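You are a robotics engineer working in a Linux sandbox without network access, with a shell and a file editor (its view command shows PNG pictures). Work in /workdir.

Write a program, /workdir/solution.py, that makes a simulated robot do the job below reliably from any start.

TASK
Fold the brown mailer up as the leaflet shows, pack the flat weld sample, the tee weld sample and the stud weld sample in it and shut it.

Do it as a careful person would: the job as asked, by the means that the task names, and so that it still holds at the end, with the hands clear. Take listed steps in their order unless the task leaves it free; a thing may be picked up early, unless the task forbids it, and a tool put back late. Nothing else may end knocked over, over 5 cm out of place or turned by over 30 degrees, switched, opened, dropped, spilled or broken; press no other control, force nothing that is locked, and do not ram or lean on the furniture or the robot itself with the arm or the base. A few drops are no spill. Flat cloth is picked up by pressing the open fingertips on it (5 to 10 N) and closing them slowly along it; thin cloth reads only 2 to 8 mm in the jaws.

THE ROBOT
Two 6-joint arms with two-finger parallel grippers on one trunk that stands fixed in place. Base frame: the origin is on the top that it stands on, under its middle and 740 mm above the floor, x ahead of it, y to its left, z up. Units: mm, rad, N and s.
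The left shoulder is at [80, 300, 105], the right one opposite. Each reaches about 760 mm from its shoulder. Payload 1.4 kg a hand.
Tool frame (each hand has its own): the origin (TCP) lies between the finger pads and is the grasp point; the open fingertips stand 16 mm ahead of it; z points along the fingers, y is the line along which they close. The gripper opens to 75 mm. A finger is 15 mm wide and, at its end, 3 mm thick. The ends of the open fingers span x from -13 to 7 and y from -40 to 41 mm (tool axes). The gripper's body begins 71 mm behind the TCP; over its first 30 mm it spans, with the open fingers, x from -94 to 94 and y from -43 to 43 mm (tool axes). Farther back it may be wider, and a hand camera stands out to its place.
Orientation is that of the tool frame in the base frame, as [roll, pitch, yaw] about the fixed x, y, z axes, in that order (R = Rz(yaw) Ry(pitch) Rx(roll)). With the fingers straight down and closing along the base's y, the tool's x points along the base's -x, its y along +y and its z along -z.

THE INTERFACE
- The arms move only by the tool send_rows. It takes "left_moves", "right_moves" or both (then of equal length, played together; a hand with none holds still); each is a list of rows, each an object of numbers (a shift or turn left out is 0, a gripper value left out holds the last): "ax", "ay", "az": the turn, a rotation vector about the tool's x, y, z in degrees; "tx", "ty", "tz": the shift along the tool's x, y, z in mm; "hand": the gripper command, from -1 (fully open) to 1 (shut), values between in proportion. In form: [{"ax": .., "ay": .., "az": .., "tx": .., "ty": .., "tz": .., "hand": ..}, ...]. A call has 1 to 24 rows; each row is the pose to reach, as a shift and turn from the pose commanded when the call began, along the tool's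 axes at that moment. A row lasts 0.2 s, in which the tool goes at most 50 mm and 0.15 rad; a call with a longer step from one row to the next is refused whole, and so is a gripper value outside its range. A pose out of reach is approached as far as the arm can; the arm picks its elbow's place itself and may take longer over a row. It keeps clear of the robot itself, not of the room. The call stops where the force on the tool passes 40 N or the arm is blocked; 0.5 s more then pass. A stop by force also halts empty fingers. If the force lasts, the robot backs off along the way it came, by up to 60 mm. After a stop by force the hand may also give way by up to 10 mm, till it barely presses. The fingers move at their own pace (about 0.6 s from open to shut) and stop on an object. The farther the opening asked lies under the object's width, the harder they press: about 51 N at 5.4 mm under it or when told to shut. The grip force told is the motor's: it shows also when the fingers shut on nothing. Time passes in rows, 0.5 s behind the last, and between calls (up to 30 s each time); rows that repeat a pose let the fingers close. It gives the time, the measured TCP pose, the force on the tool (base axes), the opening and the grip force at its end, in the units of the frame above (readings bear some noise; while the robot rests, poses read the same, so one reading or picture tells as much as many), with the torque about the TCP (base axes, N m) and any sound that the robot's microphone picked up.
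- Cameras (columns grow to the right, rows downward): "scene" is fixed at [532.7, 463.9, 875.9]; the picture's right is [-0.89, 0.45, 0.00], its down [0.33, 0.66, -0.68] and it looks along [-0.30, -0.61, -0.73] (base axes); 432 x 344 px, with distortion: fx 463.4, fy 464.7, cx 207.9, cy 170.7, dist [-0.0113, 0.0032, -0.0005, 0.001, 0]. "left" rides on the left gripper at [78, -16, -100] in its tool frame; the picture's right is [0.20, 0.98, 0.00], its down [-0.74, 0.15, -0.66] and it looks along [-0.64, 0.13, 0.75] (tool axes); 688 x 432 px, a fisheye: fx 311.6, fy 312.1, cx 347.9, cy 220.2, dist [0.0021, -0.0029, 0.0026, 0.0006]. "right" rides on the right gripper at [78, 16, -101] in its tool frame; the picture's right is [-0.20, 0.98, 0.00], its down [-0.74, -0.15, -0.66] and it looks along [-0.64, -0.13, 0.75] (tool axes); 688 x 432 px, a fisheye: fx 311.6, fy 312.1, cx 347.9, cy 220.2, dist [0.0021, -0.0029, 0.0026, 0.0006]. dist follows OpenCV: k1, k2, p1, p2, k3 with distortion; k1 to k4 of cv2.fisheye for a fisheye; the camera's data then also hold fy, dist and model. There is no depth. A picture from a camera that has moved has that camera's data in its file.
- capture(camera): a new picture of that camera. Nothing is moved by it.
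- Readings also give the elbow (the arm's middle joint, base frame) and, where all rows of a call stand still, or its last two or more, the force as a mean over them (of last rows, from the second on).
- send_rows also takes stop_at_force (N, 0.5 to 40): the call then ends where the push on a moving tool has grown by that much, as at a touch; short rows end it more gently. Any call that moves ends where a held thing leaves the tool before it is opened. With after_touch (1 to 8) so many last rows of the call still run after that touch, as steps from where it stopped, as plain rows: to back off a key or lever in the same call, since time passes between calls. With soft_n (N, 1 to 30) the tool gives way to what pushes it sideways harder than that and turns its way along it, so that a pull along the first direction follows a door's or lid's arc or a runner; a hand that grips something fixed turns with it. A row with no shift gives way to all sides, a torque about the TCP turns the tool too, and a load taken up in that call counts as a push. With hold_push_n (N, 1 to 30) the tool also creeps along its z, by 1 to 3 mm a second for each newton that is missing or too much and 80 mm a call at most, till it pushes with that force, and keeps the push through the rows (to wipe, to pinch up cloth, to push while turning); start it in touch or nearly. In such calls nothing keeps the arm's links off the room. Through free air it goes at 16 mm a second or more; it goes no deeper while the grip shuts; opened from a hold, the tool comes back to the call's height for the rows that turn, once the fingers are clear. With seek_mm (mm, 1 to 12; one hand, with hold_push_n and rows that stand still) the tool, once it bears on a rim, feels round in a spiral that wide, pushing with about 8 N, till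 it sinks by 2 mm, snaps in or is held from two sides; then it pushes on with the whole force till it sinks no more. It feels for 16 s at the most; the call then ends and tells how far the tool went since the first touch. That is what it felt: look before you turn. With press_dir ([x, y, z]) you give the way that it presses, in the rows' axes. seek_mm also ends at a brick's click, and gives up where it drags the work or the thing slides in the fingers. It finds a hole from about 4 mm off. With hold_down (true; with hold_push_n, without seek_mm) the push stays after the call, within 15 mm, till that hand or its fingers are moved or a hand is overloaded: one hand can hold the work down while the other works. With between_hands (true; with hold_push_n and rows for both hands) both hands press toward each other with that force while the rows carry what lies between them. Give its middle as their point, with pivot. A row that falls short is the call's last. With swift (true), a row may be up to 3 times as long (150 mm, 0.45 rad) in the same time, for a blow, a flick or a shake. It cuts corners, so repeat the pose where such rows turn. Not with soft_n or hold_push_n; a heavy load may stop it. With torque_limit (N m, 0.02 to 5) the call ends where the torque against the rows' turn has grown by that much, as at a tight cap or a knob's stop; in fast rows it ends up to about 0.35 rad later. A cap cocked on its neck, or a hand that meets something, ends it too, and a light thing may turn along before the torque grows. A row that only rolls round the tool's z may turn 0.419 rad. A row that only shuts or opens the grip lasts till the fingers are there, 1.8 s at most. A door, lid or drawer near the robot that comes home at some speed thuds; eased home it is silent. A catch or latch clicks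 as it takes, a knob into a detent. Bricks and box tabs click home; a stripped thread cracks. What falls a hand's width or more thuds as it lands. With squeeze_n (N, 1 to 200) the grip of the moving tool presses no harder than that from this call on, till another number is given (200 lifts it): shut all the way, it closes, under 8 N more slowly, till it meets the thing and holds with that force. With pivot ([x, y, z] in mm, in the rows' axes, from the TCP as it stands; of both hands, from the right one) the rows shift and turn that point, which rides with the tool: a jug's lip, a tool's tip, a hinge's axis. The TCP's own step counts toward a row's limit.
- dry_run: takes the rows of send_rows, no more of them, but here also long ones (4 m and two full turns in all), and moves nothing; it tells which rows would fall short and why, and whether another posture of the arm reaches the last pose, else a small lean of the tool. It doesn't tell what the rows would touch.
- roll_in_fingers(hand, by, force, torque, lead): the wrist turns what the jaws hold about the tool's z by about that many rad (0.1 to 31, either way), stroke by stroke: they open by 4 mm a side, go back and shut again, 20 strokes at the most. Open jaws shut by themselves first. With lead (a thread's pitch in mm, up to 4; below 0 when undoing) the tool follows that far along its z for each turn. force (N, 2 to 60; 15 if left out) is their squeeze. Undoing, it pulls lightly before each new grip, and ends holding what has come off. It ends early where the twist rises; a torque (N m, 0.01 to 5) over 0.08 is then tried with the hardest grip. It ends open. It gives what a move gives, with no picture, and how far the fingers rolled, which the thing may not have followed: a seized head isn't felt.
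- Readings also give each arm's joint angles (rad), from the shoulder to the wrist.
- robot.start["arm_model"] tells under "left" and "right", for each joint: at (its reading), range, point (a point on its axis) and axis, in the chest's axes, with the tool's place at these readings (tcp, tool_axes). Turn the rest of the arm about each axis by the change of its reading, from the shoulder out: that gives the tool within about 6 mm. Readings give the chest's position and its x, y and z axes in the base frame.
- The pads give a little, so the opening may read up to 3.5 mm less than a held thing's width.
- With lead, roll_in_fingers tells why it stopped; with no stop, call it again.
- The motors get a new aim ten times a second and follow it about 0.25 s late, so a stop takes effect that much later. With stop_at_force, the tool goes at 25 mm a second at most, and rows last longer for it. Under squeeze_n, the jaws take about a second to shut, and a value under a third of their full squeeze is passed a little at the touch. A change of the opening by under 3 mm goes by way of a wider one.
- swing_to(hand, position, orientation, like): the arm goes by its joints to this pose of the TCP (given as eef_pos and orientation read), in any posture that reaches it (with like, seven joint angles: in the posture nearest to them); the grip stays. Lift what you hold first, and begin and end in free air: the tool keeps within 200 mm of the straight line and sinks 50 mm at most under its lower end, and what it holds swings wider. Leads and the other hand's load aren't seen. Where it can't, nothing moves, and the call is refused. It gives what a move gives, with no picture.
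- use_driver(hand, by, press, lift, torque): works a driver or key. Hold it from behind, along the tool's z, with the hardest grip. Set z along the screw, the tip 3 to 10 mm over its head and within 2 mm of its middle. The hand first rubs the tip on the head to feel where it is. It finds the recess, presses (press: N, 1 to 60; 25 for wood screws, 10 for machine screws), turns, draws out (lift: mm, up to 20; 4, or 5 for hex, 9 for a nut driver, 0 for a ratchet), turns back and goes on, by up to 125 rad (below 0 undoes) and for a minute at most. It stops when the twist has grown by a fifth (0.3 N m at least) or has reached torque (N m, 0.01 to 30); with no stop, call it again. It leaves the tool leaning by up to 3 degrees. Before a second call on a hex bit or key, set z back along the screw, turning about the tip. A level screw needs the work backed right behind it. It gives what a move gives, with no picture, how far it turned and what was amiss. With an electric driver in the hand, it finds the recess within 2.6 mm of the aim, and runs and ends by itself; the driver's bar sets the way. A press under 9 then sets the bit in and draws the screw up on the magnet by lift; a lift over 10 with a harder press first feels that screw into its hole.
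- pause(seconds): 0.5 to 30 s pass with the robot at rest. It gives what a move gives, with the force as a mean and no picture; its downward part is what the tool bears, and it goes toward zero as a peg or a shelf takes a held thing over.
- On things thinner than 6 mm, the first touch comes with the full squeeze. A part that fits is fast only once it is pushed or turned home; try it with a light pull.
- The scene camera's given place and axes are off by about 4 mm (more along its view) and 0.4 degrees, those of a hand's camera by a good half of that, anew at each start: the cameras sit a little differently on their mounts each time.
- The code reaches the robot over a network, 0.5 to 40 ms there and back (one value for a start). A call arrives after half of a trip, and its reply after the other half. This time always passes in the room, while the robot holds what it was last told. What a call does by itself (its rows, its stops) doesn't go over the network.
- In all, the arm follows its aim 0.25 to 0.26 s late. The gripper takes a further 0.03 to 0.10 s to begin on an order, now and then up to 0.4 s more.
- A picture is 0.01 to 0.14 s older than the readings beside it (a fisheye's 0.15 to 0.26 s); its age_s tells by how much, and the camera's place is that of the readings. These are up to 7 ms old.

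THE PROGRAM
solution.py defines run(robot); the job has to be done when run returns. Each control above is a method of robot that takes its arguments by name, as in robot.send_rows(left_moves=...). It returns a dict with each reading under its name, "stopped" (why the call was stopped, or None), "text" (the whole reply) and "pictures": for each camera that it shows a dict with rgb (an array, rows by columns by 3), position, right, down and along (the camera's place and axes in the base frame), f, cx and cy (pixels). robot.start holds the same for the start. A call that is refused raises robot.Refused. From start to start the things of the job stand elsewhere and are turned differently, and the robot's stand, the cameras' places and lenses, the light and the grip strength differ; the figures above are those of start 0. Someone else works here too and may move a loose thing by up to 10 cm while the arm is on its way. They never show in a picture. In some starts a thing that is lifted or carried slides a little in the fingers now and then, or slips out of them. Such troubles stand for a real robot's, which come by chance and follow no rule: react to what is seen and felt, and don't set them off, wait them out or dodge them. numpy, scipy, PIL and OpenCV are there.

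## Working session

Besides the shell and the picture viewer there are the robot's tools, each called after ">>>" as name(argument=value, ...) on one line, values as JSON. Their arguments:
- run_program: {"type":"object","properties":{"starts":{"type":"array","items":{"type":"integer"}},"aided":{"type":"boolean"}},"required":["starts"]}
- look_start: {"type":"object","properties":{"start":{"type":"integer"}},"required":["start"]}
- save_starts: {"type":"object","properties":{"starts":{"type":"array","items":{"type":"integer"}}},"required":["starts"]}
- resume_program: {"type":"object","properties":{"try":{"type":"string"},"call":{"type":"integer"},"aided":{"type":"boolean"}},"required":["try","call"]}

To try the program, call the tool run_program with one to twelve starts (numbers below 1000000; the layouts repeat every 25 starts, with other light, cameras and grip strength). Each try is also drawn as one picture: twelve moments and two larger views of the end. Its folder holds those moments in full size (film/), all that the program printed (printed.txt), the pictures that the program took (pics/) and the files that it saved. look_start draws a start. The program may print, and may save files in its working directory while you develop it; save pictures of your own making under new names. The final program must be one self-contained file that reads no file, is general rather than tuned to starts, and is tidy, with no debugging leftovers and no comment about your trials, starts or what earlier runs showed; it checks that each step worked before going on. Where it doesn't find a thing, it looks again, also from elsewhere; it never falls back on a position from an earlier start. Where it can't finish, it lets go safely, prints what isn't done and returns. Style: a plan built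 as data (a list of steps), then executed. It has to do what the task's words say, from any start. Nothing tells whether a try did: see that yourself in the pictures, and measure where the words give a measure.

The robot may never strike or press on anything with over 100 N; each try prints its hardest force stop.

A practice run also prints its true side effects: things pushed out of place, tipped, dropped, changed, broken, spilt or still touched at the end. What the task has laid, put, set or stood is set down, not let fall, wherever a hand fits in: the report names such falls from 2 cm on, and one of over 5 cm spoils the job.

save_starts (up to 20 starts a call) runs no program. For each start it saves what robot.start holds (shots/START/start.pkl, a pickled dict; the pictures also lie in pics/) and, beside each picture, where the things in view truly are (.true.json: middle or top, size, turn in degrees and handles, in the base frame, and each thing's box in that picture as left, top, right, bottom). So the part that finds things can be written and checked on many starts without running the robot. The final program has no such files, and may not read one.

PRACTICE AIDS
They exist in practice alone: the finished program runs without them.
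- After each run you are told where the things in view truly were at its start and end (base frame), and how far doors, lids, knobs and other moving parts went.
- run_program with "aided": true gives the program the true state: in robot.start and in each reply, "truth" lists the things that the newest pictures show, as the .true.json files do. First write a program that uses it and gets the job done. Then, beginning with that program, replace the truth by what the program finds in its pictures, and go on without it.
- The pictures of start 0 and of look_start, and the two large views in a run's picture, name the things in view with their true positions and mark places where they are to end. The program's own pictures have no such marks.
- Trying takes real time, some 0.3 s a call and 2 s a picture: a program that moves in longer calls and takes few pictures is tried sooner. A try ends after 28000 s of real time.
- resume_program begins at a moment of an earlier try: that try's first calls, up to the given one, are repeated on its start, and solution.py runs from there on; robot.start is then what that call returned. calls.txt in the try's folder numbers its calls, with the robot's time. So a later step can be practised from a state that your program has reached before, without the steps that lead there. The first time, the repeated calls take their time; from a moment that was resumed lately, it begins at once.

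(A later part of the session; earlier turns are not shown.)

```bash
cd /workdir && cat src/f_eyes.py
```

```text
def make_marks():
    """Points along the flat blank's edges: (panel, panel across the edge or -1, x, y, outward x, outward y)."""
    names, marks = list(PANELS), []
    shapes = [np.float32(PANELS[name][3]) for name in names]
    for index, shape in enumerate(shapes):
        corners = shape if cv2.contourArea(shape, True) > 0 else shape[::-1]
        for a, b in zip(corners, np.roll(corners, -1, 0)):
            n, along = int(np.linalg.norm(b - a) / 5), unit(b - a)
            out = np.array([along[1], -along[0]])
            for point in (a + (b - a) * (i + 0.5) / n for i in range(n)):
                across = next((k for k, outline in enumerate(shapes) if k != index
                               and cv2.pointPolygonTest(outline, tuple(point + 3.5 * out), False) >= 0), -1)
                if across < 0 or PANELS[names[across]][0] != names[index]:
                    marks.append((index, across, *point, *out))
    return np.array(marks)


def outline(mailer):
    """Where the marks now are."""
    flat = np.c_[MARKS[:, 2:4], np.full(len(MARKS), CARD / 2), np.ones(len(MARKS))]
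    return np.einsum("nij,nj->ni", mailer.panels[OWNER, :3], flat)


def covered(frames, eye, points):
    """Which points the mailer's panels, in these frames, hide from an eye."""
    hidden = np.zeros(len(points), bool)
    for name, flat in zip(PANELS, np.linalg.inv(frames)):
        start, ends = apply(flat, eye), apply(flat, points)
        part = (CARD / 2 - start[2]) / (ends[:, 2] - start[2] + 1e-9)
        met = (start + part[:, None] * (ends - start))[:, :2]
        inside = (met @ HULLS[name][:, :2].T + HULLS[name][:, 2]).max(1) < 1.5
        hidden |= inside & (part > 0) & (part < 1) & (np.abs(ends[:, 2] - CARD / 2) > 2.5)
    return hidden


def shadowed(spheres, eye, points):
    """Which points these spheres hide from an eye."""
    middles = spheres[:, :3] - eye
    clear = np.linalg.norm(middles, axis=1) > spheres[:, 3] + 22
    lengths = np.linalg.norm(points - eye, axis=1)[:, None]
    reach = (points - eye) / lengths @ middles[clear].T
    miss = (middles[clear] ** 2).sum(1) - reach ** 2
    return ((reach > 0) & (reach < lengths) & (miss < (spheres[clear, 3] + 1.5) ** 2)).any(1)


def nudge(values):
    """A small shift (mm) and turn (degrees) as a frame."""
    return rigid(rotation(np.radians(values[3:])), values[:3])


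def twist(point, axis):
    """Turn and shift at the origin for one degree about an axis."""
    return np.radians(np.r_[axis, np.cross(point, axis)])


def nudges(frame):
    """The twists that go with a nudge's six values in a frame."""
    axes = frame[:3, :3].T
    return np.vstack([np.c_[0 * axes, axes], [twist(frame[:3, 3], axis) for axis in axes]])


MARKS = make_marks()
OWNER, ACROSS = MARKS[:, 0].astype(int), MARKS[:, 1].astype(int)
IS_CREASE = np.array([k >= 0 and PANELS[list(PANELS)[i]][0] == list(PANELS)[k] for i, k in zip(OWNER, ACROSS)])
HANGS_ON = np.array([[hinge in lineage(name) for hinge in HINGES] for name in PANELS])

# What the pictures tell, and how well it is known beforehand (mm, degrees).
UNKNOWNS = {"place": [30, 30, 8], "angles": [0.2] * len(HINGES), "scene": [4] * 3 + [0.4] * 3,
            "shake": [0.3] * 3 + [0.07] * 3}
for side in HANDS:
    UNKNOWNS |= {side: [2] * 3 + [0.25] * 3, side + " joints": [1, 1, 1, 2.7, 2.7, 2.7],
                 side + " play": [0.05, 0.05, 0.05, 0.2, 0.2, 0.2], side + " footing": [50] * 3 + [0.3, 0.4, 0.01]}
FOOTING_PITCH = -0.9
TABLE = (300, 0), 720  # middle and half size of the square that is searched for samples
ENDS = np.cumsum([len(spread) for spread in UNKNOWNS.values()])
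PART = {name: np.arange(end - len(spread), end) for (name, spread), end in zip(UNKNOWNS.items(), ENDS)}


class Eyes:
    """A Kalman filter over the mailer's place and folds and the arms' and cameras' errors, fed by edges."""

    def __init__(self, rig):
        self.rig = rig
        self.state = np.zeros(ENDS[-1])
        self.doubt = np.diag(np.concatenate(list(UNKNOWNS.values())) ** 2)
        self.posture = {hand: arm.joints for hand, arm in rig.arms.items()}
        self.random = np.random.default_rng(0)
        self.last, self.sightings, self.packed = None, {name: [] for name in SAMPLES}, {}
        self.table = np.zeros((2 * TABLE[1] // 5 + 1,) * 2)
        self.support, self.cases, self.warm = 0, [], {}
        for hand, arm in rig.arms.items():
            self.state[PART[hand + " footing"][4]] = FOOTING_PITCH
            tcp, twists = self.tool(hand)
            self.measure(arm.tcp[:3, 3] - tcp[:3, 3], (np.cross(twists[:, :3], tcp[:3, 3]) + twists[:, 3:]).T, 1.5)
        self.tell_arms()

    @property
    def mailer(self):
        return Mailer(self.state[PART["place"]], dict(zip(HINGES, self.state[PART["angles"]])))

    def forget(self, indices, values, spreads):
        self.state[indices] = values
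        self.doubt[indices, :] = self.doubt[:, indices] = 0
        self.doubt[indices, indices] = np.square(spreads)

    def measure(self, misses, moves, noise):
        """Takes in measurements, given how far the state misses them and how each unknown moves them."""
        gain = self.doubt @ moves.T @ np.linalg.inv(moves @ self.doubt @ moves.T + noise ** 2 * np.eye(len(misses)))
        self.state += gain @ misses
        self.doubt -= gain @ moves @ self.doubt

    def expect(self, name, angle, spread=8):
        """A crease has been worked and should now stand at about this angle."""
        self.forget([PART["angles"][HINGES.index(name)]], angle, spread)

    def expect_either(self, *cases):
        """A hand's next look decides between cases, each {crease: (angle, spread)}. Till then the first is taken."""
        self.cases = cases
        for name, values in cases[0].items():
            self.expect(name, *values)

    def loosen(self, names, spread):
        """These creases may have given a little."""
        for index in (PART["angles"][HINGES.index(name)] for name in names):
            self.doubt[index, index] += spread ** 2

    def spread(self, name):
        index = PART["angles"][HINGES.index(name)]
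        return np.sqrt(self.doubt[index, index])

    def disturb(self, mm=3, degrees=1.2):
        """The mailer has been touched, so it may have slid."""
        self.doubt[PART["place"], PART["place"]] += np.square([mm, mm, degrees])

    def carried(self, motion, mm=4, degrees=2):
        """The mailer has gone along with a hand."""
        frame, place = motion @ self.mailer.frame, self.mailer.place
        yaw = np.degrees(np.arctan2(frame[1, 0], frame[0, 0]))
        self.state[PART["place"]] = *frame[:2, 3], place[2] + wrap(yaw - place[2])
        self.disturb(mm, degrees)

    def tool(self, hand):
        """The tool's true frame, and how each unknown moves it."""
        arm, twists = self.rig.arms[hand], np.zeros((len(self.state), 6))
        errors = np.radians(self.state[PART[hand + " joints"]] + self.state[PART[hand + " play"]])
        tcp, points, axes = arm.chain(arm.joints + errors + arm.sag(arm.joints))
        footing = nudge(self.state[PART[hand + " footing"]])
        twists[PART[hand + " joints"]] = twists[PART[hand + " play"]] = list(map(twist, apply(footing, points), axes))
        twists[PART[hand + " footing"]] = nudges(footing)
        return footing @ tcp, twists

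    def camera(self, view, name):
        """The camera's true frame, and how each unknown moves it."""
        frame, twists = view.given, np.zeros((len(self.state), 6))
        if name in HANDS:
            tcp, twists = self.tool(name)
            frame = tcp @ inverse(self.rig.arms[name].tcp) @ frame
        frame = frame @ nudge(self.state[PART[name]] + self.state[PART["shake"]])
        twists[PART[name]] = twists[PART["shake"]] = nudges(frame)
        return frame, twists

    def edges(self, view, name, panels=np.ones(len(PANELS), bool)):
        """The mailer's edges that should show: points, their pixels and how the unknowns move these."""
        mailer, (camera, twists) = self.mailer, self.camera(view, name)
        frames, eye = mailer.panels, camera[:3, 3]
        own, next_to = frames[OWNER], frames[ACROSS]
        flat = np.c_[MARKS[:, 2:4], np.full(len(MARKS), CARD / 2), np.ones(len(MARKS))]
        points, beside = (np.einsum("nij,nj->ni", f, flat)[:, :3] for f in (own, next_to))
        out, face = np.einsum("nij,nj->ni", own[:, :3, :2], MARKS[:, 4:]), own[:, :3, 2]
        along, sight = np.cross(face, out), eye - points
        front, next_front = (np.sign((sight * f[:, :3, 2]).sum(1))[:, None] for f in (own, next_to))
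        bend = np.degrees(np.arccos((face * next_to[:, :3, 2]).sum(1).clip(-1, 1)))
        narrow = np.array([panel[:3] in ("top", "inn") for panel in PANELS])[OWNER]
        scored = IS_CREASE & (bend < 10) & (front[:, 0] > 0) & ~narrow
        folded = IS_CREASE & (bend > 30)
        cut = ~IS_CREASE & ((ACROSS < 0) | (np.linalg.norm(points - beside, axis=1) > 6))
        thick = cut & ((sight * out).sum(1) > 0)
        lift = np.where(folded[:, None], (front * face + next_front * next_to[:, :3, 2]) * 0.75, front * face)
        points = points + CARD / 2 * lift * ~thick[:, None]

        def pixels(p):
            return view.pixels(apply(inverse(camera), p))

        at = pixels(points)
        flow = np.stack([pixels(points + step) - at for step in np.eye(3)], -1)
        tangent = np.einsum("nij,nj->ni", flow, along)
        scale = view.focus[0] / np.linalg.norm(sight, axis=1)
        normals = tangent[:, ::-1] * (1, -1) / np.linalg.norm(tangent, axis=1)[:, None]
        pull = np.einsum("ni,nij->nj", normals, flow)
        widths = thick * CARD * np.abs((pull * face).sum(1)) + scored * 6 * np.abs((pull * out).sum(1))
        shown = ((scored & (widths > 3) | folded | cut) & (view.sample(view.usable, at) > 0.9) & (points[:, 2] > -1)
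                 & (np.linalg.norm(tangent, axis=1) > 0.35 * scale) & panels[OWNER])
        for side in "+-":
            if mailer.angles["top" + side] + mailer.angles["inner" + side] > 150:
                shown &= ~np.isin(OWNER, [list(PANELS).index(wall + " ear" + side) for wall in ("front", "back")])
                shown &= ~(cut & (OWNER == list(PANELS).index("inner" + side)))
        shown[shown] = ~covered(frames, eye, points[shown]) & ~shadowed(view.blockers, eye, points[shown])
        wrench = np.c_[np.cross(points, pull), pull]
        moves = -wrench @ twists.T
        moves[:, PART["place"]] = np.c_[pull[:, :2], wrench @ twist(mailer.frame[:3, 3], UP)]
        creases = [mailer.crease(hinge) for hinge in HINGES]
        moves[:, PART["angles"]] = wrench @ np.array([twist(c[:3, 3], -c[:3, 1]) for c in creases]).T * HANGS_ON[OWNER]
        noise = np.hypot(0.7, scale * np.select([cut, scored], [0.4, 0.7], 1.2))
        return SimpleNamespace(**{key: value[shown] for key, value in dict(
            points=points, out=out, at=at, normals=normals, widths=widths, scored=scored, cut=cut, moves=moves,
            noise=noise, owner=OWNER).items()})

    @staticmethod
    def matches(view, edges, windows):
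        """For each edge point the four strongest edges across it: their offsets in pixels and strengths."""
        offsets = np.arange(-windows.max() - 1, windows.max() + 1.1, 0.5)
        normals = edges.normals[:, None]
        line = edges.at[:, None] + normals * offsets[:, None]
        half = normals * np.maximum(edges.widths, 2)[:, None, None] / 2

        tangents = normals[..., ::-1] * (1, -1)

        def slope(pixels, blur):
            return sum(view.slope(pixels + k * tangents, normals, blur) for k in (-2, 0, 2)) / 3

        def band(fall, rise):
            return np.sqrt(np.maximum(-fall, 0) * np.maximum(rise, 0))

        step = np.abs(slope(line, 0.9)) / 0.1
        score = band(slope(line - half, 2.5), slope(line + half, 2.5))
        flutes = np.sort([band(*(view.slope(line + side * 0.8 * half + k * tangents, normals, 0.9) for side in (-1, 1)))
                          for k in (-4, -2, 0, 2, 4)], axis=0)[-2] / np.where(edges.widths < 3, 0.07, 0.14)[:, None]
        thick = np.maximum(flutes, np.minimum(step, np.where(edges.widths < 3, 1.2, 0.5)[:, None]))
        strength = np.where(edges.scored[:, None], np.minimum(score / 0.022, 1 + score),
                            np.where(edges.widths[:, None] > 1, thick, step)) * view.sample(view.usable, line)
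        peaks = (strength >= maximum_filter1d(strength, 7)) & (strength > 0.45) & (np.abs(offsets) < windows[:, None])
        best = np.argsort(-strength * peaks, axis=1)[:, :4]
        return offsets[best], np.take_along_axis(np.minimum(strength, 1.3) / 1.3 * peaks, best, 1)

    def roughly(self, view, name, prior, share):
        """Draws many guesses at the unknowns and closes in on those that put most edges on edges."""
        edges = self.edges(view, name)
        values, vectors = np.linalg.eigh(self.doubt)
        root = vectors * np.sqrt(values.clip(1e-9))
        _, sizes, ways = np.linalg.svd(edges.moves @ root, full_matrices=False)
        ways = ways[:max(1, (sizes > 5).sum())].T
        effect = np.float32(edges.moves @ root @ ways)
        lead = ways.T @ np.linalg.solve(root, self.state - prior)
        offsets, strengths = map(np.float32, self.matches(
            view, edges, (3 * share * np.linalg.norm(effect, axis=1) + 4).clip(0, 70)))
        guesses = self.random.normal(0, 1.2 * share, (2500, ways.shape[1]))
        for _ in range(7):
            moved = np.float32(guesses) @ effect.T
            blur = np.maximum(0.3 * moved.std(0), 1.5)
            fit = np.max([s / (1 + ((moved - o) / blur) ** 2) for o, s in zip(offsets.T, strengths.T)], 0)
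            order = np.argsort(((guesses + lead) ** 2).sum(1) - fit.sum(1))[:40]
            best = guesses[order]
            guesses = best[self.random.integers(0, 40, 900) * self.random.integers(1, 41, 900) // 40]
            guesses = guesses + self.random.normal(0, 0.6 / np.sqrt(40), (900, 40)) @ (best - best.mean(0))
        self.state += root @ ways @ best[:10].mean(0)

    def swing(self, view, name, hinge, prior):
        """Tries a crease at all its likely angles and keeps the one that puts most edges on edges."""
        index, spread = PART["angles"][HINGES.index(hinge)], self.spread(hinge)
        loose = [k for k, h in enumerate(HINGES) if self.spread(h) > 4 and h not in lineage(hinge)]
        counted = HANGS_ON[:, HINGES.index(hinge)] & ~HANGS_ON[:, loose].any(1)
        best = []
        for angle in prior[index] + np.arange(-3.5 * spread, 3.5 * spread, 2.5):
            self.state[index] = angle
            edges = self.edges(view, name, counted)
            support = -((angle - prior[index]) / spread) ** 2 / 2
            if len(edges.at):
                offsets, strengths = self.matches(view, edges, 3 * edges.noise + 1)
                support += np.sum((strengths / (1 + (offsets / (2 * edges.noise[:, None])) ** 2)).max(1) - 0.3)
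            best.append((support, angle))
        self.state[index] = max(best)[1]

    def finely(self, view, name, prior, window):
        """One robust least-squares step. Gives the edges, which of them were found, and the new doubt."""
        edges = self.edges(view, name)
        offsets, strengths = self.matches(view, edges, window * edges.noise + 1)
        nearest = (strengths / (1 + (offsets / window) ** 2)).argmax(1)[:, None]
        offsets, strengths = (np.take_along_axis(a, nearest, 1)[:, 0] for a in (offsets, strengths))
        known, step = np.linalg.inv(self.doubt), np.zeros(len(prior))
        for slack in (window / 2, window / 3, 1):
            misses = (offsets - edges.moves @ step) / edges.noise
            weights = strengths / (1 + (misses / slack) ** 2) ** 2
            share = np.bincount(edges.owner, np.abs(misses) + 9 * (strengths == 0) < 2 * slack)[edges.owner]
            weights *= (share > 0.45 * np.bincount(edges.owner)[edges.owner] + 2) / (2 * edges.noise) ** 2
            doubt = np.linalg.inv(known + edges.moves.T * weights @ edges.moves)
            step = doubt @ (edges.moves.T @ (weights * offsets) + known @ (prior - self.state))
        self.state += step
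        return edges, (strengths > 0) & (np.abs(misses) < 1.5), (doubt + doubt.T) / 2

    def fit(self, view, name, prior, share=1.0):
        """Fits the mailer to a picture. Gives False, and is back at the prior, where it doesn't match."""
        loose = [hinge for hinge in HINGES if self.spread(hinge) > 4]
        stages = [(self.roughly, prior, share), (self.roughly, prior, 0.35 * share)]
        stages += [(self.swing, hinge, prior) for hinge in loose]
        for stage, *values in stages + [(self.finely, prior, window) for window in (5, 3, 2.5)]:
            if len(self.edges(view, name).at) < 30:
                self.state = prior
                return False
            result = stage(view, name, *values)
        edges, found, doubt = result
        self.support = found.sum() - 1.5 * (~found).sum()
        if np.average(found, weights=1 + 2 * edges.cut) < 0.66:
            self.state = prior
            return False
        self.doubt = doubt
        return True

    def search(self, view, name, mm, degrees):
        """Looks for the mailer far from where it was, in a plan view of the picture."""
        camera, mailer, cell = self.camera(view, name)[0], self.mailer, 3
        points = outline(mailer)
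        along = np.einsum("nij,nj->ni", mailer.panels[OWNER, :3, :2], MARKS[:, :3:-1] * (-1, 1))
        use = ((ACROSS < 0) | IS_CREASE & (points[:, 2] > 20)) & (np.abs(along[:, 2]) < 0.3)
        use &= ~covered(mailer.panels, camera[:3, 3], points)
        arms, along, layers = (points - mailer.frame[:3, 3])[use], along[use], np.round(points[use, 2] / 12)
        n, margin = mm // cell, 310 // cell
        steps = np.arange(-n - margin, n + margin + 1) * cell
        ground = np.stack(np.meshgrid(steps + mailer.place[0], steps + mailer.place[1], indexing="ij"), -1)
        maps = {}
        for layer in np.unique(layers):
            plane = np.dstack([ground, np.full(ground.shape[:2], 12 * layer + 2)])
            at = view.pixels(apply(inverse(camera), plane))
            level = cv2.GaussianBlur(view.sample(view.level, at), (0, 0), 0.9)
            usable = cv2.erode(view.sample(view.usable, at), np.ones((5, 5), np.uint8))
            dx, dy = np.gradient(level)
            for k in range(12):
                across, lengthwise = (np.abs(dx * cosd(15 * k + a) + dy * sind(15 * k + a)) for a in (90, 0))
                edge = np.float32(np.minimum((across - lengthwise) / 0.04, 1).clip(0) * usable)
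                edge = cv2.dilate(edge, np.ones((3, 3), np.uint8))
                maps[layer, k] = edge - cv2.blur(edge, (15, 15))
        best = []
        for yaw in np.arange(-degrees, degrees + 1, 3):
            cells = np.round(apply(turn(UP, yaw), arms)[:, :2] / cell).astype(int) + margin
            bins = np.round((np.degrees(np.arctan2(along[:, 1], along[:, 0])) + yaw) / 15).astype(int) % 12
            score = sum(maps[layer, k][i:i + 2 * n + 1, j:j + 2 * n + 1]
                        for (i, j), layer, k in list(zip(cells, layers, bins))[::2])
            i, j = np.unravel_index(score.argmax(), score.shape)
            best.append((score.max(), (i - n) * cell, (j - n) * cell, yaw))
        return mailer.place + max(best)[1:]

    def locate(self, view, name, mm, degrees):
        """Fits the mailer to a picture after a wide search. A small shift is put down to the camera."""
        state, doubt = self.state.copy(), self.doubt.copy()
        place = self.search(view, name, mm, degrees)
        self.state[PART["place"]] = place
        moves = self.edges(view, name).moves
        seen = moves @ (self.state - state)
        step = np.linalg.solve(np.linalg.inv(doubt) + moves.T @ moves / 900, moves.T @ seen / 900)
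        if step @ np.linalg.solve(doubt, step) + np.sum((seen - moves @ step) ** 2) / 900 < (50 if self.unaimed(name) else 16):
            self.state, prior = state + step, state
        else:
            self.forget(PART["place"], place, [30, 30, 8])
            prior = self.state.copy()
        if self.fit(view, name, prior, 0.5 if self.unaimed(name) else 0.25):
            return True
        self.state, self.doubt = state, doubt
        return False

    def unaimed(self, name):
        return name in HANDS and np.trace(self.doubt[np.ix_(*[PART[name + " joints"]] * 2)]) > 18

    def see_fingers(self, view, hand):
        """Learns from the open fingertips' pixels how the camera sits on its hand."""
        arm = self.rig.arms[hand]
        for sign in (-1, 1):
            tip = apply(inverse(view.given) @ arm.tcp, (6.5, sign * (arm.width / 2 + 1.5), 15.5))
            mount = self.state[PART[hand]]
            at = [view.pixels(apply(inverse(nudge(mount + step)), tip)) for step in np.vstack([np.zeros(6), np.eye(6)])]
            seen = view.fingertip(at[0])
            if seen is not None:
                moves = np.zeros((2, len(self.state)))
                moves[:, PART[hand]] = (at[1:] - at[0]).T
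                self.measure(seen - at[0], moves, 0.7)

    def age(self, name):
        """Lets the passing errors fade as the arm moves, and the folded creases creep."""
        self.forget(PART["shake"], 0, UNKNOWNS["shake"])
        bent = PART["angles"][np.abs(self.state[PART["angles"]]) > 3]
        self.doubt[bent, bent] += 1
        if name in HANDS:
            joints, play = self.rig.arms[name].joints, PART[name + " play"]
            kept = np.exp(-np.linalg.norm(joints - self.posture[name]) / 0.8)
            self.posture[name] = joints
            self.state[play] *= kept
            self.doubt[play, :] *= kept
            self.doubt[:, play] *= kept
            self.doubt[play, play] += (1 - kept ** 2) * np.square(UNKNOWNS[name + " play"])

    def tell_arms(self):
        self.rig.mailer = self.mailer
        for hand, arm in self.rig.arms.items():
            before = arm.tip()
            arm.offsets = np.radians(self.state[PART[hand + " joints"]] + self.state[PART[hand + " play"]])
            arm.footing = nudge(self.state[PART[hand + " footing"]])
            arm.goal = arm.tip() @ inverse(before) @ arm.goal

    def take(self, name):
        self.rig.wait(0.5)
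        self.age(name)
        view = View(self.rig.robot.capture(camera=name)["pictures"][name], self.rig.spheres())
        self.warm[name] = max(view.warm, self.warm.get(name, 0))
        view.warm = max(view.warm, self.warm[name] - 0.03)
        return view

    def look(self, name):
        """Takes a picture and fits the mailer to it. Gives whether that worked."""
        view = self.take(name)
        prior, fits = (self.state, self.doubt), []
        for case in self.cases if self.cases and name in HANDS else [{}]:
            self.state, self.doubt = map(np.copy, prior)
            for crease, values in case.items():
                self.expect(crease, *values)
            if not self.unaimed(name) and self.fit(view, name, self.state.copy()) or self.locate(view, name, 120, 30):
                fits.append((self.support, self.state, self.doubt))
        self.state, self.doubt = max(fits, key=lambda fit: fit[0])[1:] if fits else prior
        if fits and name in HANDS:
            self.cases = []
        self.tell_arms()
        self.last = view, self.camera(view, name)[0]
        return bool(fits)

    def glance(self, name):
        """Takes a picture for the samples alone."""
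        view = self.take(name)
        self.tell_arms()
        self.last = view, self.camera(view, name)[0]

    def plan(self, middle, half, cell, inside=False):
        return Plan(*self.last, self.mailer, middle, half, cell, inside)

    def samples_in(self, plan):
        """The samples that a plan of the last picture shows, as {name: (fit, place)}."""
        found = {}
        for x, y, _ in plan.blobs(5):
            rough = self.plan((x, y), 110, 2)
            fit, place, name = max((*rough.match(name, [(x, y, yaw) for yaw in range(0, PERIOD[name], 15)]), name)
                                   for name in SAMPLES)
            if fit > 0.45:
                fit, place = self.plan(place, 84, 1).match(name, [np.add(place, (0, 0, a)) for a in range(-10, 11, 2)])
                found[name] = max((fit, place), found.get(name, (0,)))
        return found

    def note_table(self):
        """Notes the samples and the free table in the last picture."""
        plan = self.plan(*TABLE, 5)
        self.table += plan.seen * np.where(plan.odd < 0.3, 1, -1)
        for name, sighting in self.samples_in(plan).items():
            self.sightings[name].append(sighting)

    def sample(self, name):
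        """Where one clear sighting, or several that agree, put a sample; else None."""
        seen = self.sightings[name]
        weight, _, place = max([(sum(f - 0.45 for f, p in seen if np.hypot(*np.subtract(p, place)[:2]) < 30), fit, place)
                                for fit, place in seen], default=(0, 0, None))
        return place if weight > 0.3 else None

    def sample_inside(self, name):
        """Where in the mailer's frame the last picture shows a sample on its floor; else None."""
        x, y, yaw = self.mailer.place
        plan = self.plan((x, y), 170, 2, True)
        for known in set(self.packed) - {name}:
            plan.blank_out(known, self.on_table(self.packed[known]))
        fit, place = plan.match(name, [(x, y, yaw + a) for a in range(0, PERIOD[name], 10)])
        return (*apply(inverse(self.mailer.frame), (*place[:2], 0))[:2], place[2] - yaw) if fit > 0.45 else None

    def on_table(self, place):
        """A place in the mailer's frame, as one on the table."""
        return np.r_[apply(self.mailer.frame, (*place[:2], 0))[:2], place[2] + self.mailer.place[2]]

    def free(self, points):
        """How far points of the table are from anything that wasn't seen to be bare table."""
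        i, j = np.moveaxis(np.round((points[..., :2] - TABLE[0] + TABLE[1]) / 5).astype(int), -1, 0)
        return 5 * cv2.distanceTransform(np.uint8(self.table > 0), cv2.DIST_L2, 3)[i, j]
```

```bash
cd /workdir && cat src/e_z_samples.py; cat dev/devtail.py; cat dev/ol.py
```

```text
# ---------------------------------------------------------------- the samples
# Sample frames: origin under the middle, x along the bar, the tee's stem or the stud's shank, z up.

def block(x0, x1, half_width, z0, z1):
    return np.array([(x, y, z) for x in (x0, x1) for y in (-half_width, half_width) for z in (z0, z1)], float)


def rod(x0, x1, radius, z):
    return np.array([(x, radius * cosd(a), z + radius * sind(a)) for x in (x0, x1) for a in range(0, 360, 36)])


SOLIDS = {"flat": [block(-50, 50, 15, 0, 16)],
          "tee": [block(-22, -12, 25, 0, 18), block(-12, 22, 5, 0, 18)],
          "stud": [block(-29, -21, 19, 0, 21), rod(-21, 21, 6.5, 10.5), rod(21, 29, 10.5, 10.5)]}
# name: (width in the jaws, weight in N, where along it the jaws take it)
SAMPLES = {"flat": (30, 3.7, 0), "tee": (10, 1.2, 7), "stud": (13, 0.9, 0)}
HOPELESS = 110  # how awkward a grasp may be at the most
PERIOD = {"flat": 180, "tee": 360, "stud": 360}
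FOOT = (62, 300), (42, 106)  # middle and half size of the plate that an arm stands on


def grasp(name, lean, roll, half):
    """The fingertips' pose in a sample's frame: leaning along it and across it, the sloping fingers clear of its ends."""
    across, _, along = SAMPLES[name]
    height = 4 + 5.5 * sind(lean) + abs(sind(roll)) * (across / 2 + 6)
    tip = turn(AHEAD, roll) @ pose((0, 0, 0), (-sind(lean), 0, -cosd(lean)), AHEAD)
    return shift(along, 0, height) @ turn(UP, half) @ shift(6.5 - lean / 3) @ tip


class Plan:
    """A picture laid flat on the table: where the table can be seen, and where something grey lies on it."""

    def __init__(self, view, camera, mailer, middle, half, cell, inside=False):
        self.eye, self.cell, steps = camera[:3, 3], cell, np.arange(-half, half + 1, cell)
        self.ground = np.stack(np.meshgrid(steps + middle[0], steps + middle[1], [0.0], indexing="ij"), -1)[:, :, 0]
        at = view.pixels(apply(inverse(camera), self.ground))
        rgb = view.sample(view.smooth, at)
        grey, warmth = rgb.mean(2), rgb[..., 0] - rgb[..., 2]
        tint = warmth / (rgb[..., 0] + rgb[..., 2] + 20)
        seen = (view.sample(np.ones_like(view.grey), at) > 0.99) & (np.linalg.norm(at - view.middle, axis=2) < 335)
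        seen &= np.linalg.norm(self.ground - self.eye, axis=2) < 2.6 * self.eye[2]
        seen &= (np.abs(np.abs(self.ground[..., :2]) - FOOT[0]) > FOOT[1]).any(2) | (self.ground[..., 0] < 0)
        if inside:
            seen &= (np.abs(apply(inverse(mailer.frame), self.ground))[..., :2] < (84, 54)).all(2)
        points = self.ground[seen] + CARD * UP
        seen[seen] = ~shadowed(view.blockers + (0, 0, 0, 2.5), self.eye, points) & ~covered(mailer.panels, self.eye, points)
        warm = np.percentile(tint[seen], 75) if inside and seen.any() else view.warm
        self.seen, self.wood = seen, seen & (tint > warm - 0.07)
        usual = [self.around(values) for values in (warmth, tint, grey)]
        self.light = grey / usual[2].clip(8)
        paler = (usual[1] - tint - 0.025) / 0.04
        paler = paler - 0.6 if inside else np.minimum(paler, (0.8 - warmth / usual[0].clip(8)) / 0.25)
        self.metal = np.float32(np.maximum(paler, (0.58 - self.light) / 0.14).clip(0, 1) * seen)
        self.odd = 0.4 * self.metal if inside else np.float32(np.where(seen, np.maximum(self.metal, ~self.wood), 0.5))
        self.inside = inside

    def around(self, values):
        """The mean of some values over the wood and card nearby."""
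        n = int(120 / self.cell) | 1
        weights = np.float32(self.wood) + 1e-4
        return cv2.blur(values * weights, (n, n)) / cv2.blur(weights, (n, n))

    def blobs(self, most):
        """The middles of small grey things, the clearest first."""
        score = cv2.GaussianBlur(self.metal, (0, 0), 10 / self.cell) - cv2.GaussianBlur(self.odd, (0, 0), 36 / self.cell)
        peaks = (score > 0.14) & (score == cv2.dilate(score, np.ones((int(75 / self.cell),) * 2, np.uint8)))
        return self.ground[peaks][np.argsort(-score[peaks])[:most]]

    def blank_out(self, name, place):
        """Leaves out a sample whose place is known."""
        shape = cv2.dilate(self.shape(name, np.array(place)), np.ones((3, 3), np.uint8))
        i, j = np.round((place[:2] - self.ground[0, 0, :2]) / self.cell).astype(int) - len(shape) // 2
        for image in (self.metal, self.odd):
            image[i:i + len(shape), j:j + len(shape)] *= 1 - shape

    def shape(self, name, place):
        """A sample's outline as the camera would show it, in a square about its place."""
        half, n = 76, int(76 / self.cell)
        mask = np.zeros((2 * n + 1, 2 * n + 1), np.uint8)
        for solid in SOLIDS[name]:
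            rays = apply(planar(*place), solid) - self.eye
            flat = (self.eye - rays * self.eye[2] / rays[:, 2:])[:, :2] - place[:2]
            cv2.fillConvexPoly(mask, cv2.convexHull(np.int32(8 * (flat[:, ::-1] + half) / self.cell)), 1, shift=3)
        return mask

    def match(self, name, places):
        """Slides a sample's outlines over the plan. Gives how well the best one fits, and its place."""
        best, ones = [], [np.ones((int(2 * mm / self.cell) | 1,) * 2, np.uint8) for mm in (3, 12)]
        for place in places:
            inside = self.shape(name, np.array(place))
            near, far = (cv2.dilate(inside, kernel) for kernel in ones)
            hit, stray = (cv2.matchTemplate(image, np.float32(mask), cv2.TM_CCORR)
                          for image, mask in ((self.metal, inside), (self.odd, 1.5 * far - near - 0.5 * inside)))
            fit, n = hit / (inside.sum() + stray), len(inside)
            i, j = np.unravel_index(fit.argmax(), fit.shape)
            light = np.percentile(self.light[i:i + n, j:j + n][inside > 0], 70)
            unlike = {"flat": light - 0.85, "tee": 0.6 - light, "stud": light - 0.65}[name] * (not self.inside)
            best.append((fit[i, j] - max(0, unlike), (*self.ground[i + n // 2, j + n // 2, :2], place[2])))
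        return max(best)


def footprint(name, place, margin=0):
    """Points that cover a sample's place on the table."""
    x, y = np.abs(np.vstack(SOLIDS[name])[:, :2]).max(0) + margin
    return apply(planar(*place), [(a, b, 0) for a in np.linspace(-x, x, 7) for b in (-y, 0, y)])

# ================= DEV =================
import pickle, os
np.set_printoptions(suppress=True, precision=1, linewidth=200)
LOG=open('log.txt','w')
def print(*a): LOG.write(' '.join(str(x) for x in a)+'\n'); LOG.flush()
NAMES={'front wall':'front','back wall':'back','lid':'lid','tuck flap':'tuck'}
for _s,_n in(('+','right'),('-','left')): NAMES.update({f'{_n} lid wing':'wing'+_s,f'{_n} back ear':'back ear'+_s,f'{_n} front ear':'front ear'+_s,f'{_n} outer wall':'outer'+_s,f'{_n} wall top':'top'+_s,f'{_n} inner wall':'inner'+_s})
CAL={3:dict(right=[0.37,-0.35,1.4,-0.36,0.23,0.03],left=[-1.03,1.58,-1.44,4.2,3.87,0.97])}
class Dev: truth=Mailer(); things={}; seen=set(); shots=[]; marks=[]; calls=0; clock=0; shown={}; V=1; loud=0; tilt=0; z=2
def note_truth(r):
    if 'truth' not in r: return
    Dev.seen=set()
    place,angles=Dev.truth.place,Dev.truth.angles
    for t in r['truth']:
        n=t['name'].replace('brown mailer ',''); Dev.things[n]=t
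        if n in NAMES: angles[NAMES[n]]=t['now']; Dev.seen.add(NAMES[n])
        if n=='brown mailer': place=np.array([*t['centre'][:2],t['yaw']],float); Dev.tilt=t['tilt']; Dev.z=t['centre'][2]; Dev.seen.add('floor')
    Dev.truth=Mailer(place,angles)
def changes():
    out=[]; p=Dev.truth.place; o=Dev.shown.get('p')
    if o is None or np.hypot(*(p-o)[:2])>1.5 or abs(p[2]-o[2])>1.5: Dev.shown['p']=p.copy(); out.append('M%d,%d,%d'%tuple(p))
    if Dev.tilt>1 or Dev.z>3: out.append(f't{Dev.tilt}z{Dev.z:.0f}')
    for n,a in Dev.truth.angles.items():
        if abs(a-Dev.shown.get(n,0))>1.9: Dev.shown[n]=a; out.append(f"{n.replace('front ear','fe').replace('back ear','be')}={a:.0f}")
    for n in('flat','tee','stud'):
        t=Dev.things.get(n+' weld sample')
        if t:
            c=np.array(t['centre']); k=apply(inverse(Dev.truth.frame),c); inside=max(abs(k[0])-80,abs(k[1])-52)<0; c=k if inside else c
            if np.linalg.norm(c-Dev.shown.setdefault(n,c))>3: Dev.shown[n]=c; out.append('%s%s%s/%d/t%d'%(n,'@' if inside else ':',I(c),wrap(t['yaw']-inside*p[2]),t['tilt']))
    return ' '.join(out)
def I(v): return ','.join('%d'%round(x) for x in v)
_take=Rig.take
def take(s,r):
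    Dev.reply=r; Dev.calls+=1; Dev.clock=r['clock']; note_truth(r); n=len(s.sounds); _take(s,r)
    odd=[(k,v) for k,v in r.items() if not k.startswith(('left_','right_','chest','clock','text','stopped','truth','pictures','stops so')) and 'allow a turn' not in k]
    if odd: print('  ',odd)
    return r
Rig.take=take
_send=Rig.send
def send(s,hand,frames,width=None,**o):
    a=s.arms[hand]; g=a.goal; stop=_send(s,hand,frames,width,**o); M=inverse(Dev.truth.frame); c=changes()
    gap=clearance(s.arms['left'].spheres(),s.arms['right'].spheres())
    if Dev.V>1 or c or Dev.loud or stop or gap<10: print(Dev.calls,hand[0],I(apply(M,g[:3,3])),'e',I(M[:3,:3]@(a.tip()[:3,3]-g[:3,3])),'F',I(M[:3,:3]@a.force),'w%.1f/%d'%(a.width,Dev.reply[hand+'_finger_force']),c,'GAP%d'%gap if gap<10 else '',('STOP '+stop[:90]) if stop else '')
    return stop
Rig.send=send
_wait=Rig.wait
def wait(s,t): _wait(s,t); c=changes(); c and print(Dev.calls,'wait',c)
Rig.wait=wait
def mark(job,label):
    rig=job.rig; label and print('==',Dev.calls,label,'t=%.0f'%Dev.clock)
    Dev.marks.append(dict(calls=Dev.calls,clock=Dev.clock,label=label,arms={h:dict(a.__dict__) for h,a in rig.arms.items()},push=dict(rig.push),eyes={k:v for k,v in job.eyes.__dict__.items() if k not in('rig','last')},job={k:v for k,v in job.__dict__.items() if k not in('rig','eyes')},truth=(Dev.truth.place.copy(),dict(Dev.truth.angles)),things=dict(Dev.things)))
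    m=Dev.marks[-1]; m['eyes']['table']=m['eyes']['table'].astype(np.int8)
    with open('marks.pkl','ab') as f: pickle.dump(m,f)
    Dev.marks[:]=[dict(label=label or '')]
def marks_of(run):
    with open(f'/workdir/runs/{run}/marks.pkl','rb') as f:
        while f.peek(1):
            m=pickle.load(f); m['eyes']['table']=m['eyes']['table'].astype(float); yield m
def begin(robot,run=None):
    import glob
    if run: robot.start.setdefault('arm_model',pickle.load(open('/workdir/shots/%d/start.pkl'%(int(run.split('start')[1])%25),'rb'))['arm_model'])
    note_truth(robot.start); job=Dev.job=Job(robot)
    if run:
        m=[m for m in marks_of(run) if m['clock']<robot.start['clock']+.3][-1]
        for h,a in job.rig.arms.items(): a.__dict__.update(m['arms'][h])
        job.rig.push=m['push']; job.eyes.__dict__.update(m['eyes']); job.__dict__.update(m['job']); Dev.calls=m['calls']; Dev.truth=Mailer(*m['truth']); Dev.things=m['things']; note_truth(robot.start); Dev.clock=m['clock']; changes(); job.rig.mailer=job.mailer
    return job
def do(job,steps):
    try:
        for s in steps: getattr(job,s[0])(*s[1:]); mark(job,s[:3])
    except Trouble as e: print('TROUBLE',e); mark(job,'trouble')
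_recover=Job.recover
def recover(s,c): print('TROUBLE recover'); mark(s,None); _recover(s,c); mark(s,'recovered')
Job.recover=recover
def plan(job,first=0,last=99):
    for k,step in list(enumerate(PLAN))[first:last]:
        try: ok=carry_out(job,*step)
        except Exception:
            import traceback; print('TROUBLE CRASH',traceback.format_exc()); ok=False
        if not ok: mark(job,'GAVE UP %d'%k); return False
        mark(job,'%d %s'%(k,step[0]))
    return True
_in=Eyes.samples_in
def samples_in(s,p):
    f=_in(s,p); out=''
    for n,(fit,pl) in f.items():
        k=Dev.things.get(n+' weld sample')
        out+=' %s %.2f'%(n,fit)+(' d'+I([pl[0]-k['centre'][0],pl[1]-k['centre'][1],wrap(pl[2]-k['yaw']-(90 if n=='tee' else 0),PERIOD[n])]) if k else '')
    print(Dev.calls,'samples',out); return f
Eyes.samples_in=samples_in
def etake(s,cam):
    rig=s.rig; rig.wait(0.5); s.age(cam); r=rig.robot.capture(camera=cam); Dev.calls+=1; note_truth(r); v=View(r['pictures'][cam],rig.spheres()); s.warm[cam]=max(v.warm,s.warm.get(cam,0)); v.warm=max(v.warm,s.warm[cam]-0.03)
    Dev.shots.append(dict(call=Dev.calls,cam=cam,pic={k:v for k,v in r['pictures'][cam].items() if k!='rgb'},q={h:a.joints.copy() for h,a in rig.arms.items()},w={h:a.width for h,a in rig.arms.items()},truth=(Dev.truth.place.copy(),dict(Dev.truth.angles)),seen=set(Dev.seen),things=dict(Dev.things),prior=(s.state.copy(),s.doubt.copy())))
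    pickle.dump(Dev.shots,open('shots.pkl','wb')); return v
Eyes.take=etake
_look=Eyes.look
def look(s,cam,*a,**k):
    ok=_look(s,cam,*a,**k); m=s.mailer; T=Dev.truth; Dev.shots[-1]['post']=(s.state.copy(),ok)
    bad=' '.join('%s:%.0f/%.0f'%(n,m.angles[n],T.angles[n]) for n in HINGES if n in Dev.seen and abs(m.angles[n]-T.angles[n])>2.5)
    d=m.place-T.place; d[2]=wrap(d[2])
    print(Dev.calls,'look',cam[0],'' if ok else 'FAILED','s%d'%s.support,'d',I(d),bad,changes()); mark(Dev.job,None); return ok
Eyes.look=look

def which(robot): 
    S=[pickle.load(open('/workdir/shots/%d/start.pkl'%n,'rb')) for n in range(25)]
    return min(range(25),key=lambda n:sum(np.abs(np.subtract(S[n][k],robot.start[k])).sum() for k in('left_eef_pos','right_eef_pos')))

def replay(job,step,n=1):
    """the first n calls of a step were already made in the resumed try"""
    rig=job.rig; real=rig.robot; left=[n]
    class Stub:
        def send_rows(s,**k):
            if not left[0]: raise StopIteration
            left[0]-=1; return real.start
    rig.robot=Stub()
    try: getattr(job,step[0])(*step[1:])
    except StopIteration: pass
    rig.robot=real
    for a in rig.arms.values(): a.goal=a.tip(a.solve(a.commanded,a.joints)[0]); print('# sync',np.round(apart(a.commanded,a.tcp),1))

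import time
_route=Rig.route
def route(s,hand,last,over,width):
    t=time.process_time(); w=_route(s,hand,last,over,width); t=time.process_time()-t
    o=np.vstack([POLE,s.arms[other(hand)].spheres()]); m=min(s.margin(hand,q,width,o) for q in w)
    if t>1.5 or m<8: print('# route',hand[0],len(w),'rows margin %d, %.1fs'%(m,t))
    return w
Rig.route=route

def _loud(name):
    f=getattr(Job,name)
    def g(*a):
        print('--',Dev.calls,name); Dev.loud=1
        try: return f(*a)
        finally: Dev.loud=0
    setattr(Job,name,g)
for _n in('roll_in','lower_lid','press_lid'): _loud(_n)
# offline helpers
import glob,pickle,json,time,sys
exec(''.join(open(f).read() for f in sorted(glob.glob('/workdir/src/[a-y]_*.py'))))
np.set_printoptions(suppress=True,precision=1,linewidth=200)
class FakeRobot:
    def __init__(s,start): s.start=pickle.load(open(f'/workdir/shots/{start%25}/start.pkl','rb'))
def truth0(start):
    T={}
    for f in glob.glob(f'/workdir/shots/{start}/pics/*.true.json'):
        t=json.load(open(f)); t=t if isinstance(t,list) else t['things']
        T.update({x['name']:x for x in t})
    return T
def draw(eyes,view,name):
    im=np.ascontiguousarray(view.rgb[...,::-1].astype(np.uint8)); e=eyes.edges(view,name)
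    if len(e.at):
        o,s=eyes.matches(view,e,1.5*e.noise+.6)
        for a,f,c in zip(e.at,s.max(1)>0,e.cut): cv2.circle(im,tuple(int(v) for v in np.round(a*8)),7,((0,255,0) if c else (255,200,0)) if f else (0,0,255),-1,cv2.LINE_AA,3)
    return im
def grid(ims,c,s=1):
    ims=[cv2.resize(i,None,fx=s,fy=s,interpolation=cv2.INTER_AREA) for i in ims]; H=max(i.shape[0] for i in ims); W=max(i.shape[1] for i in ims); out=np.zeros((H*-(-len(ims)//c),W*c,3),np.uint8)
    for k,i in enumerate(ims): out[k//c*H:k//c*H+i.shape[0],k%c*W:k%c*W+i.shape[1]]=i
    cv2.imwrite('/tmp/m.png',out)
def loadrun(run):
    d=sorted(glob.glob(f'/workdir/runs/{run.rstrip(chr(47))}*'))[0]; S=pickle.load(open(d+'/shots.pkl','rb'))
    F=sorted([f for f in glob.glob(d+'/pics/*.png') if '/000_' not in f],key=lambda f:int(f.split('/')[-1].split('_')[0]))[-len(S):]
    for s,f in zip(S,F): s['pic']['rgb']=cv2.imread(f)[...,::-1].copy()
    return int(d.split('start')[-1]),S
def setarms(rig,s):
    for h,a in rig.arms.items(): a.joints=s['q'][h]; a.width=s['w'][h]; a.tcp=a.chain(a.joints)[0]
```

```bash
cd /workdir && for s in 0 7; do echo "=== $s"; grep -n -E "samples|^==|tee:|flat:|stud:|Trying" runs/062_start$s/log.txt | sed 's/  */ /g' | cut -c1-130 | grep -v -E "== [0-9]+ (6|7|8|9|10|11|12|13) " | head -60; done
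```

```text
=== 0
2:== 2 0 find the mailer t=1
4:5 samples stud 0.82 d1,4,3
6:8 samples stud 0.79 d1,5,-1 tee 0.56 d-111,-286,149
8:11 samples flat 0.83 d0,3,0
9:== 11 1 aim the right hand t=17
11:15 samples tee 0.55 d-112,-278,-74 stud 0.78 d1,4,5 flat 0.59 d101,-318,-39
13:19 samples flat 0.75 d1,5,1
15:22 samples stud 0.70 d-1,2,5 tee 0.51 d-134,-149,46
17:25 samples tee 0.52 d0,1,-1
18:== 25 2 aim the left hand t=45
19:30 samples flat 0.56 d-151,333,23
20:34 samples 
21:38 samples flat 0.90 d1,1,-1 stud 0.77 d0,2,5
22:43 r 242,91,24 e 3,0,-5 F 2,-1,-7 w29.9/51 flat:191,90,22/157/t1 
23:44 r 242,91,32 e 1,-2,-7 F -1,0,-8 w29.9/51 flat:191,88,28/157/t1 
24:45 r 242,91,48 e 2,-1,-6 F 2,-1,-6 w29.9/50 flat:191,89,45/157/t1 
25:46 r -363,-43,48 e 2,1,-1 F -4,-5,-3 w29.9/50 flat:122,-518,51/-166/t2 
26:48 r -363,-43,44 e 0,1,1 F -3,-2,-2 w29.9/51 flat:121,-519,48/-165/t1 
27:49 r -363,-43,14 e 0,1,1 F 0,0,-1 w29.9/50 flat:121,-519,19/-165/t1 
28:50 r -363,-43,4 e 1,0,1 F -2,-4,6 w29.9/50 flat:122,-518,9/-165/t1 
29:== 52 3 clear the flat sample away t=90
30:56 samples tee 0.60 d-1,4,1
31:60 samples 
32:64 samples flat 0.61 d-291,938,-15
33:68 samples flat 0.89 d-6,-3,0 tee 0.53 d-234,-545,-169
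34:71 samples 
35:74 samples flat 0.68 d-527,-161,75
36:78 samples tee 0.69 d0,3,-1 stud 0.85 d0,0,3
37:82 samples tee 0.81 d-3,1,1
38:87 l 194,264,24 e -4,0,-2 F -1,-1,-5 w9.7/50 tee:5,97,27/56/t1 
39:88 l 194,264,32 e -3,0,-3 F -1,-1,-5 w9.7/51 tee:5,98,34/56/t1 
40:89 l 194,264,48 e -3,0,-2 F -1,1,-5 w9.7/50 tee:5,97,51/56/t1 
41:91 l 459,100,48 e -1,1,1 F 0,-1,1 w9.7/50 tee:240,298,56/-91/t0 
42:92 l 459,100,44 e -1,2,2 F 0,0,1 w9.7/50 tee:239,298,53/-91/t0 
43:94 l 459,100,14 e 0,0,0 F -1,0,1 w9.7/51 tee:241,298,21/-90/t0 
44:95 l 459,100,4 e 0,-1,-1 F 2,-4,-1 w9.7/50 tee:242,298,9/-90/t0 
45:== 97 4 clear the tee sample away t=165
46:101 samples stud 0.76 d0,-1,-1
47:106 l 208,-63,24 e -1,-1,-6 F 0,0,-4 w12.1/51 stud:317,4,24/53/t7 
48:107 l 208,-63,32 e -1,-1,-6 F 0,1,-5 w12.1/51 stud:317,4,32/53/t7 
49:108 l 208,-63,48 e -1,-1,-2 F 2,3,-3 w12.1/51 stud:316,4,53/53/t7 
50:109 l 516,27,48 e -4,2,-1 F 1,-5,-1 w12.1/50 stud:331,322,55/95/t8 
51:110 l 516,27,44 e -2,2,0 F 0,-3,1 w12.1/51 stud:332,322,52/95/t7 
52:112 l 516,27,14 e 0,1,2 F -1,0,3 w12.1/52 stud:333,323,24/94/t7 
53:113 l 516,27,4 e 0,-1,1 F -1,0,2 w12.1/51 stud:335,324,13/94/t7 
54:== 115 5 clear the stud sample away t=190
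239:== 530 14 fold the back wall and one side t=964
296:== 627 15 fold the other side t=1112
301:646 samples flat 0.92 d-2,-1,0
302:651 r 522,-163,24 e 2,1,-3 F -1,1,-7 w29.7/51 flat:124,-522,26/-165/t0 
303:652 r 522,-163,32 e 2,2,-4 F 1,-1,-6 w29.7/50 flat:124,-522,33/-165/t0 
304:653 r 522,-163,100 e 4,5,-4 F 0,1,-7 w29.7/51 flat:126,-526,100/-165/t0 
313:== 664 16 pack the flat sample t=1168
314:668 samples flat 0.53 d-124,428,-90
315:672 samples tee 0.54 d-359,-460,-178
316:676 samples 
317:679 samples 
318:682 samples 
319:685 samples 
320:688 samples flat 0.64 d2,-2,0
=== 7
2:== 2 0 find the mailer t=1
4:7 samples tee 0.50 d-366,-269,92
6:10 samples tee 0.53 d2,6,-5
8:13 samples 
10:17 samples 
11:== 17 1 aim the right hand t=25
13:21 samples 
15:24 samples 
17:27 samples 
18:== 27 2 aim the left hand t=46
19:32 samples stud 0.76 d1,1,-1 tee 0.60 d0,2,-1
20:36 samples flat 0.61 d125,-1118,-50 tee 0.51 d631,-1061,98
21:39 samples tee 0.49 d-130,-455,-29
22:42 samples 
23:46 samples stud 0.85 d2,0,1 tee 0.75 d1,2,1
24:50 samples flat 0.62 d-276,-1119,-50
25:53 samples flat 0.76 d-1,-2,-1 stud 0.69 d0,1,1
26:== 53 3 clear the flat sample away t=95
27:== 53 4 clear the tee sample away t=95
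28:== 53 5 clear the stud sample away t=95
231:== 502 14 fold the back wall and one side t=910
300:== 610 15 fold the other side t=1081
304:629 samples flat 0.53 d-116,210,-50
305:633 samples tee 0.46 d460,-1180,-172
306:637 samples tee 0.46 d-459,-498,-172
307:642 samples flat 0.53 d-219,-696,-37 tee 0.47 d-451,-463,18
308:646 samples 
309:649 samples 
310:652 samples 
311:655 samples tee 0.48 d544,-1078,-172
312:658 samples 
313:661 samples 
314:665 samples flat 0.48 d-279,-870,12
315:670 samples flat 0.56 d-291,-428,87
316:674 samples 
317:677 samples flat 0.60 d-81,-1113,-50 tee 0.47 d649,-1064,-172
318:681 samples 
319:685 samples tee 0.50 d-291,-539,-172
320:689 samples 
321:693 samples flat 0.60 d-191,-1116,-50
322:696 samples 
323:Trying to pack the flat sample: the flat sample isn't to be seen.
328:== 705 recovered t=1236
329:709 samples tee 0.48 d460,-1181,-166
330:713 samples tee 0.46 d-461,-496,-172
331:718 samples flat 0.53 d-218,-696,-39 tee 0.47 d-451,-464,18
332:722 samples 
333:725 samples 
334:728 samples 
335:731 samples tee 0.46 d555,-1068,-80
336:734 samples 
337:737 samples 
338:741 samples flat 0.50 d-306,-890,-16
339:746 samples flat 0.56 d-291,-431,87
340:750 samples 
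341:753 samples flat 0.60 d-80,-1113,-50 tee 0.47 d646,-1065,-172
342:757 samples flat 0.60 d-165,-1120,-50
343:Trying to pack the flat sample: the right hand has no room at the flat sample.
348:== 769 recovered t=1333
349:Trying to pack the flat sample: neither hand has room at the flat sample.
```

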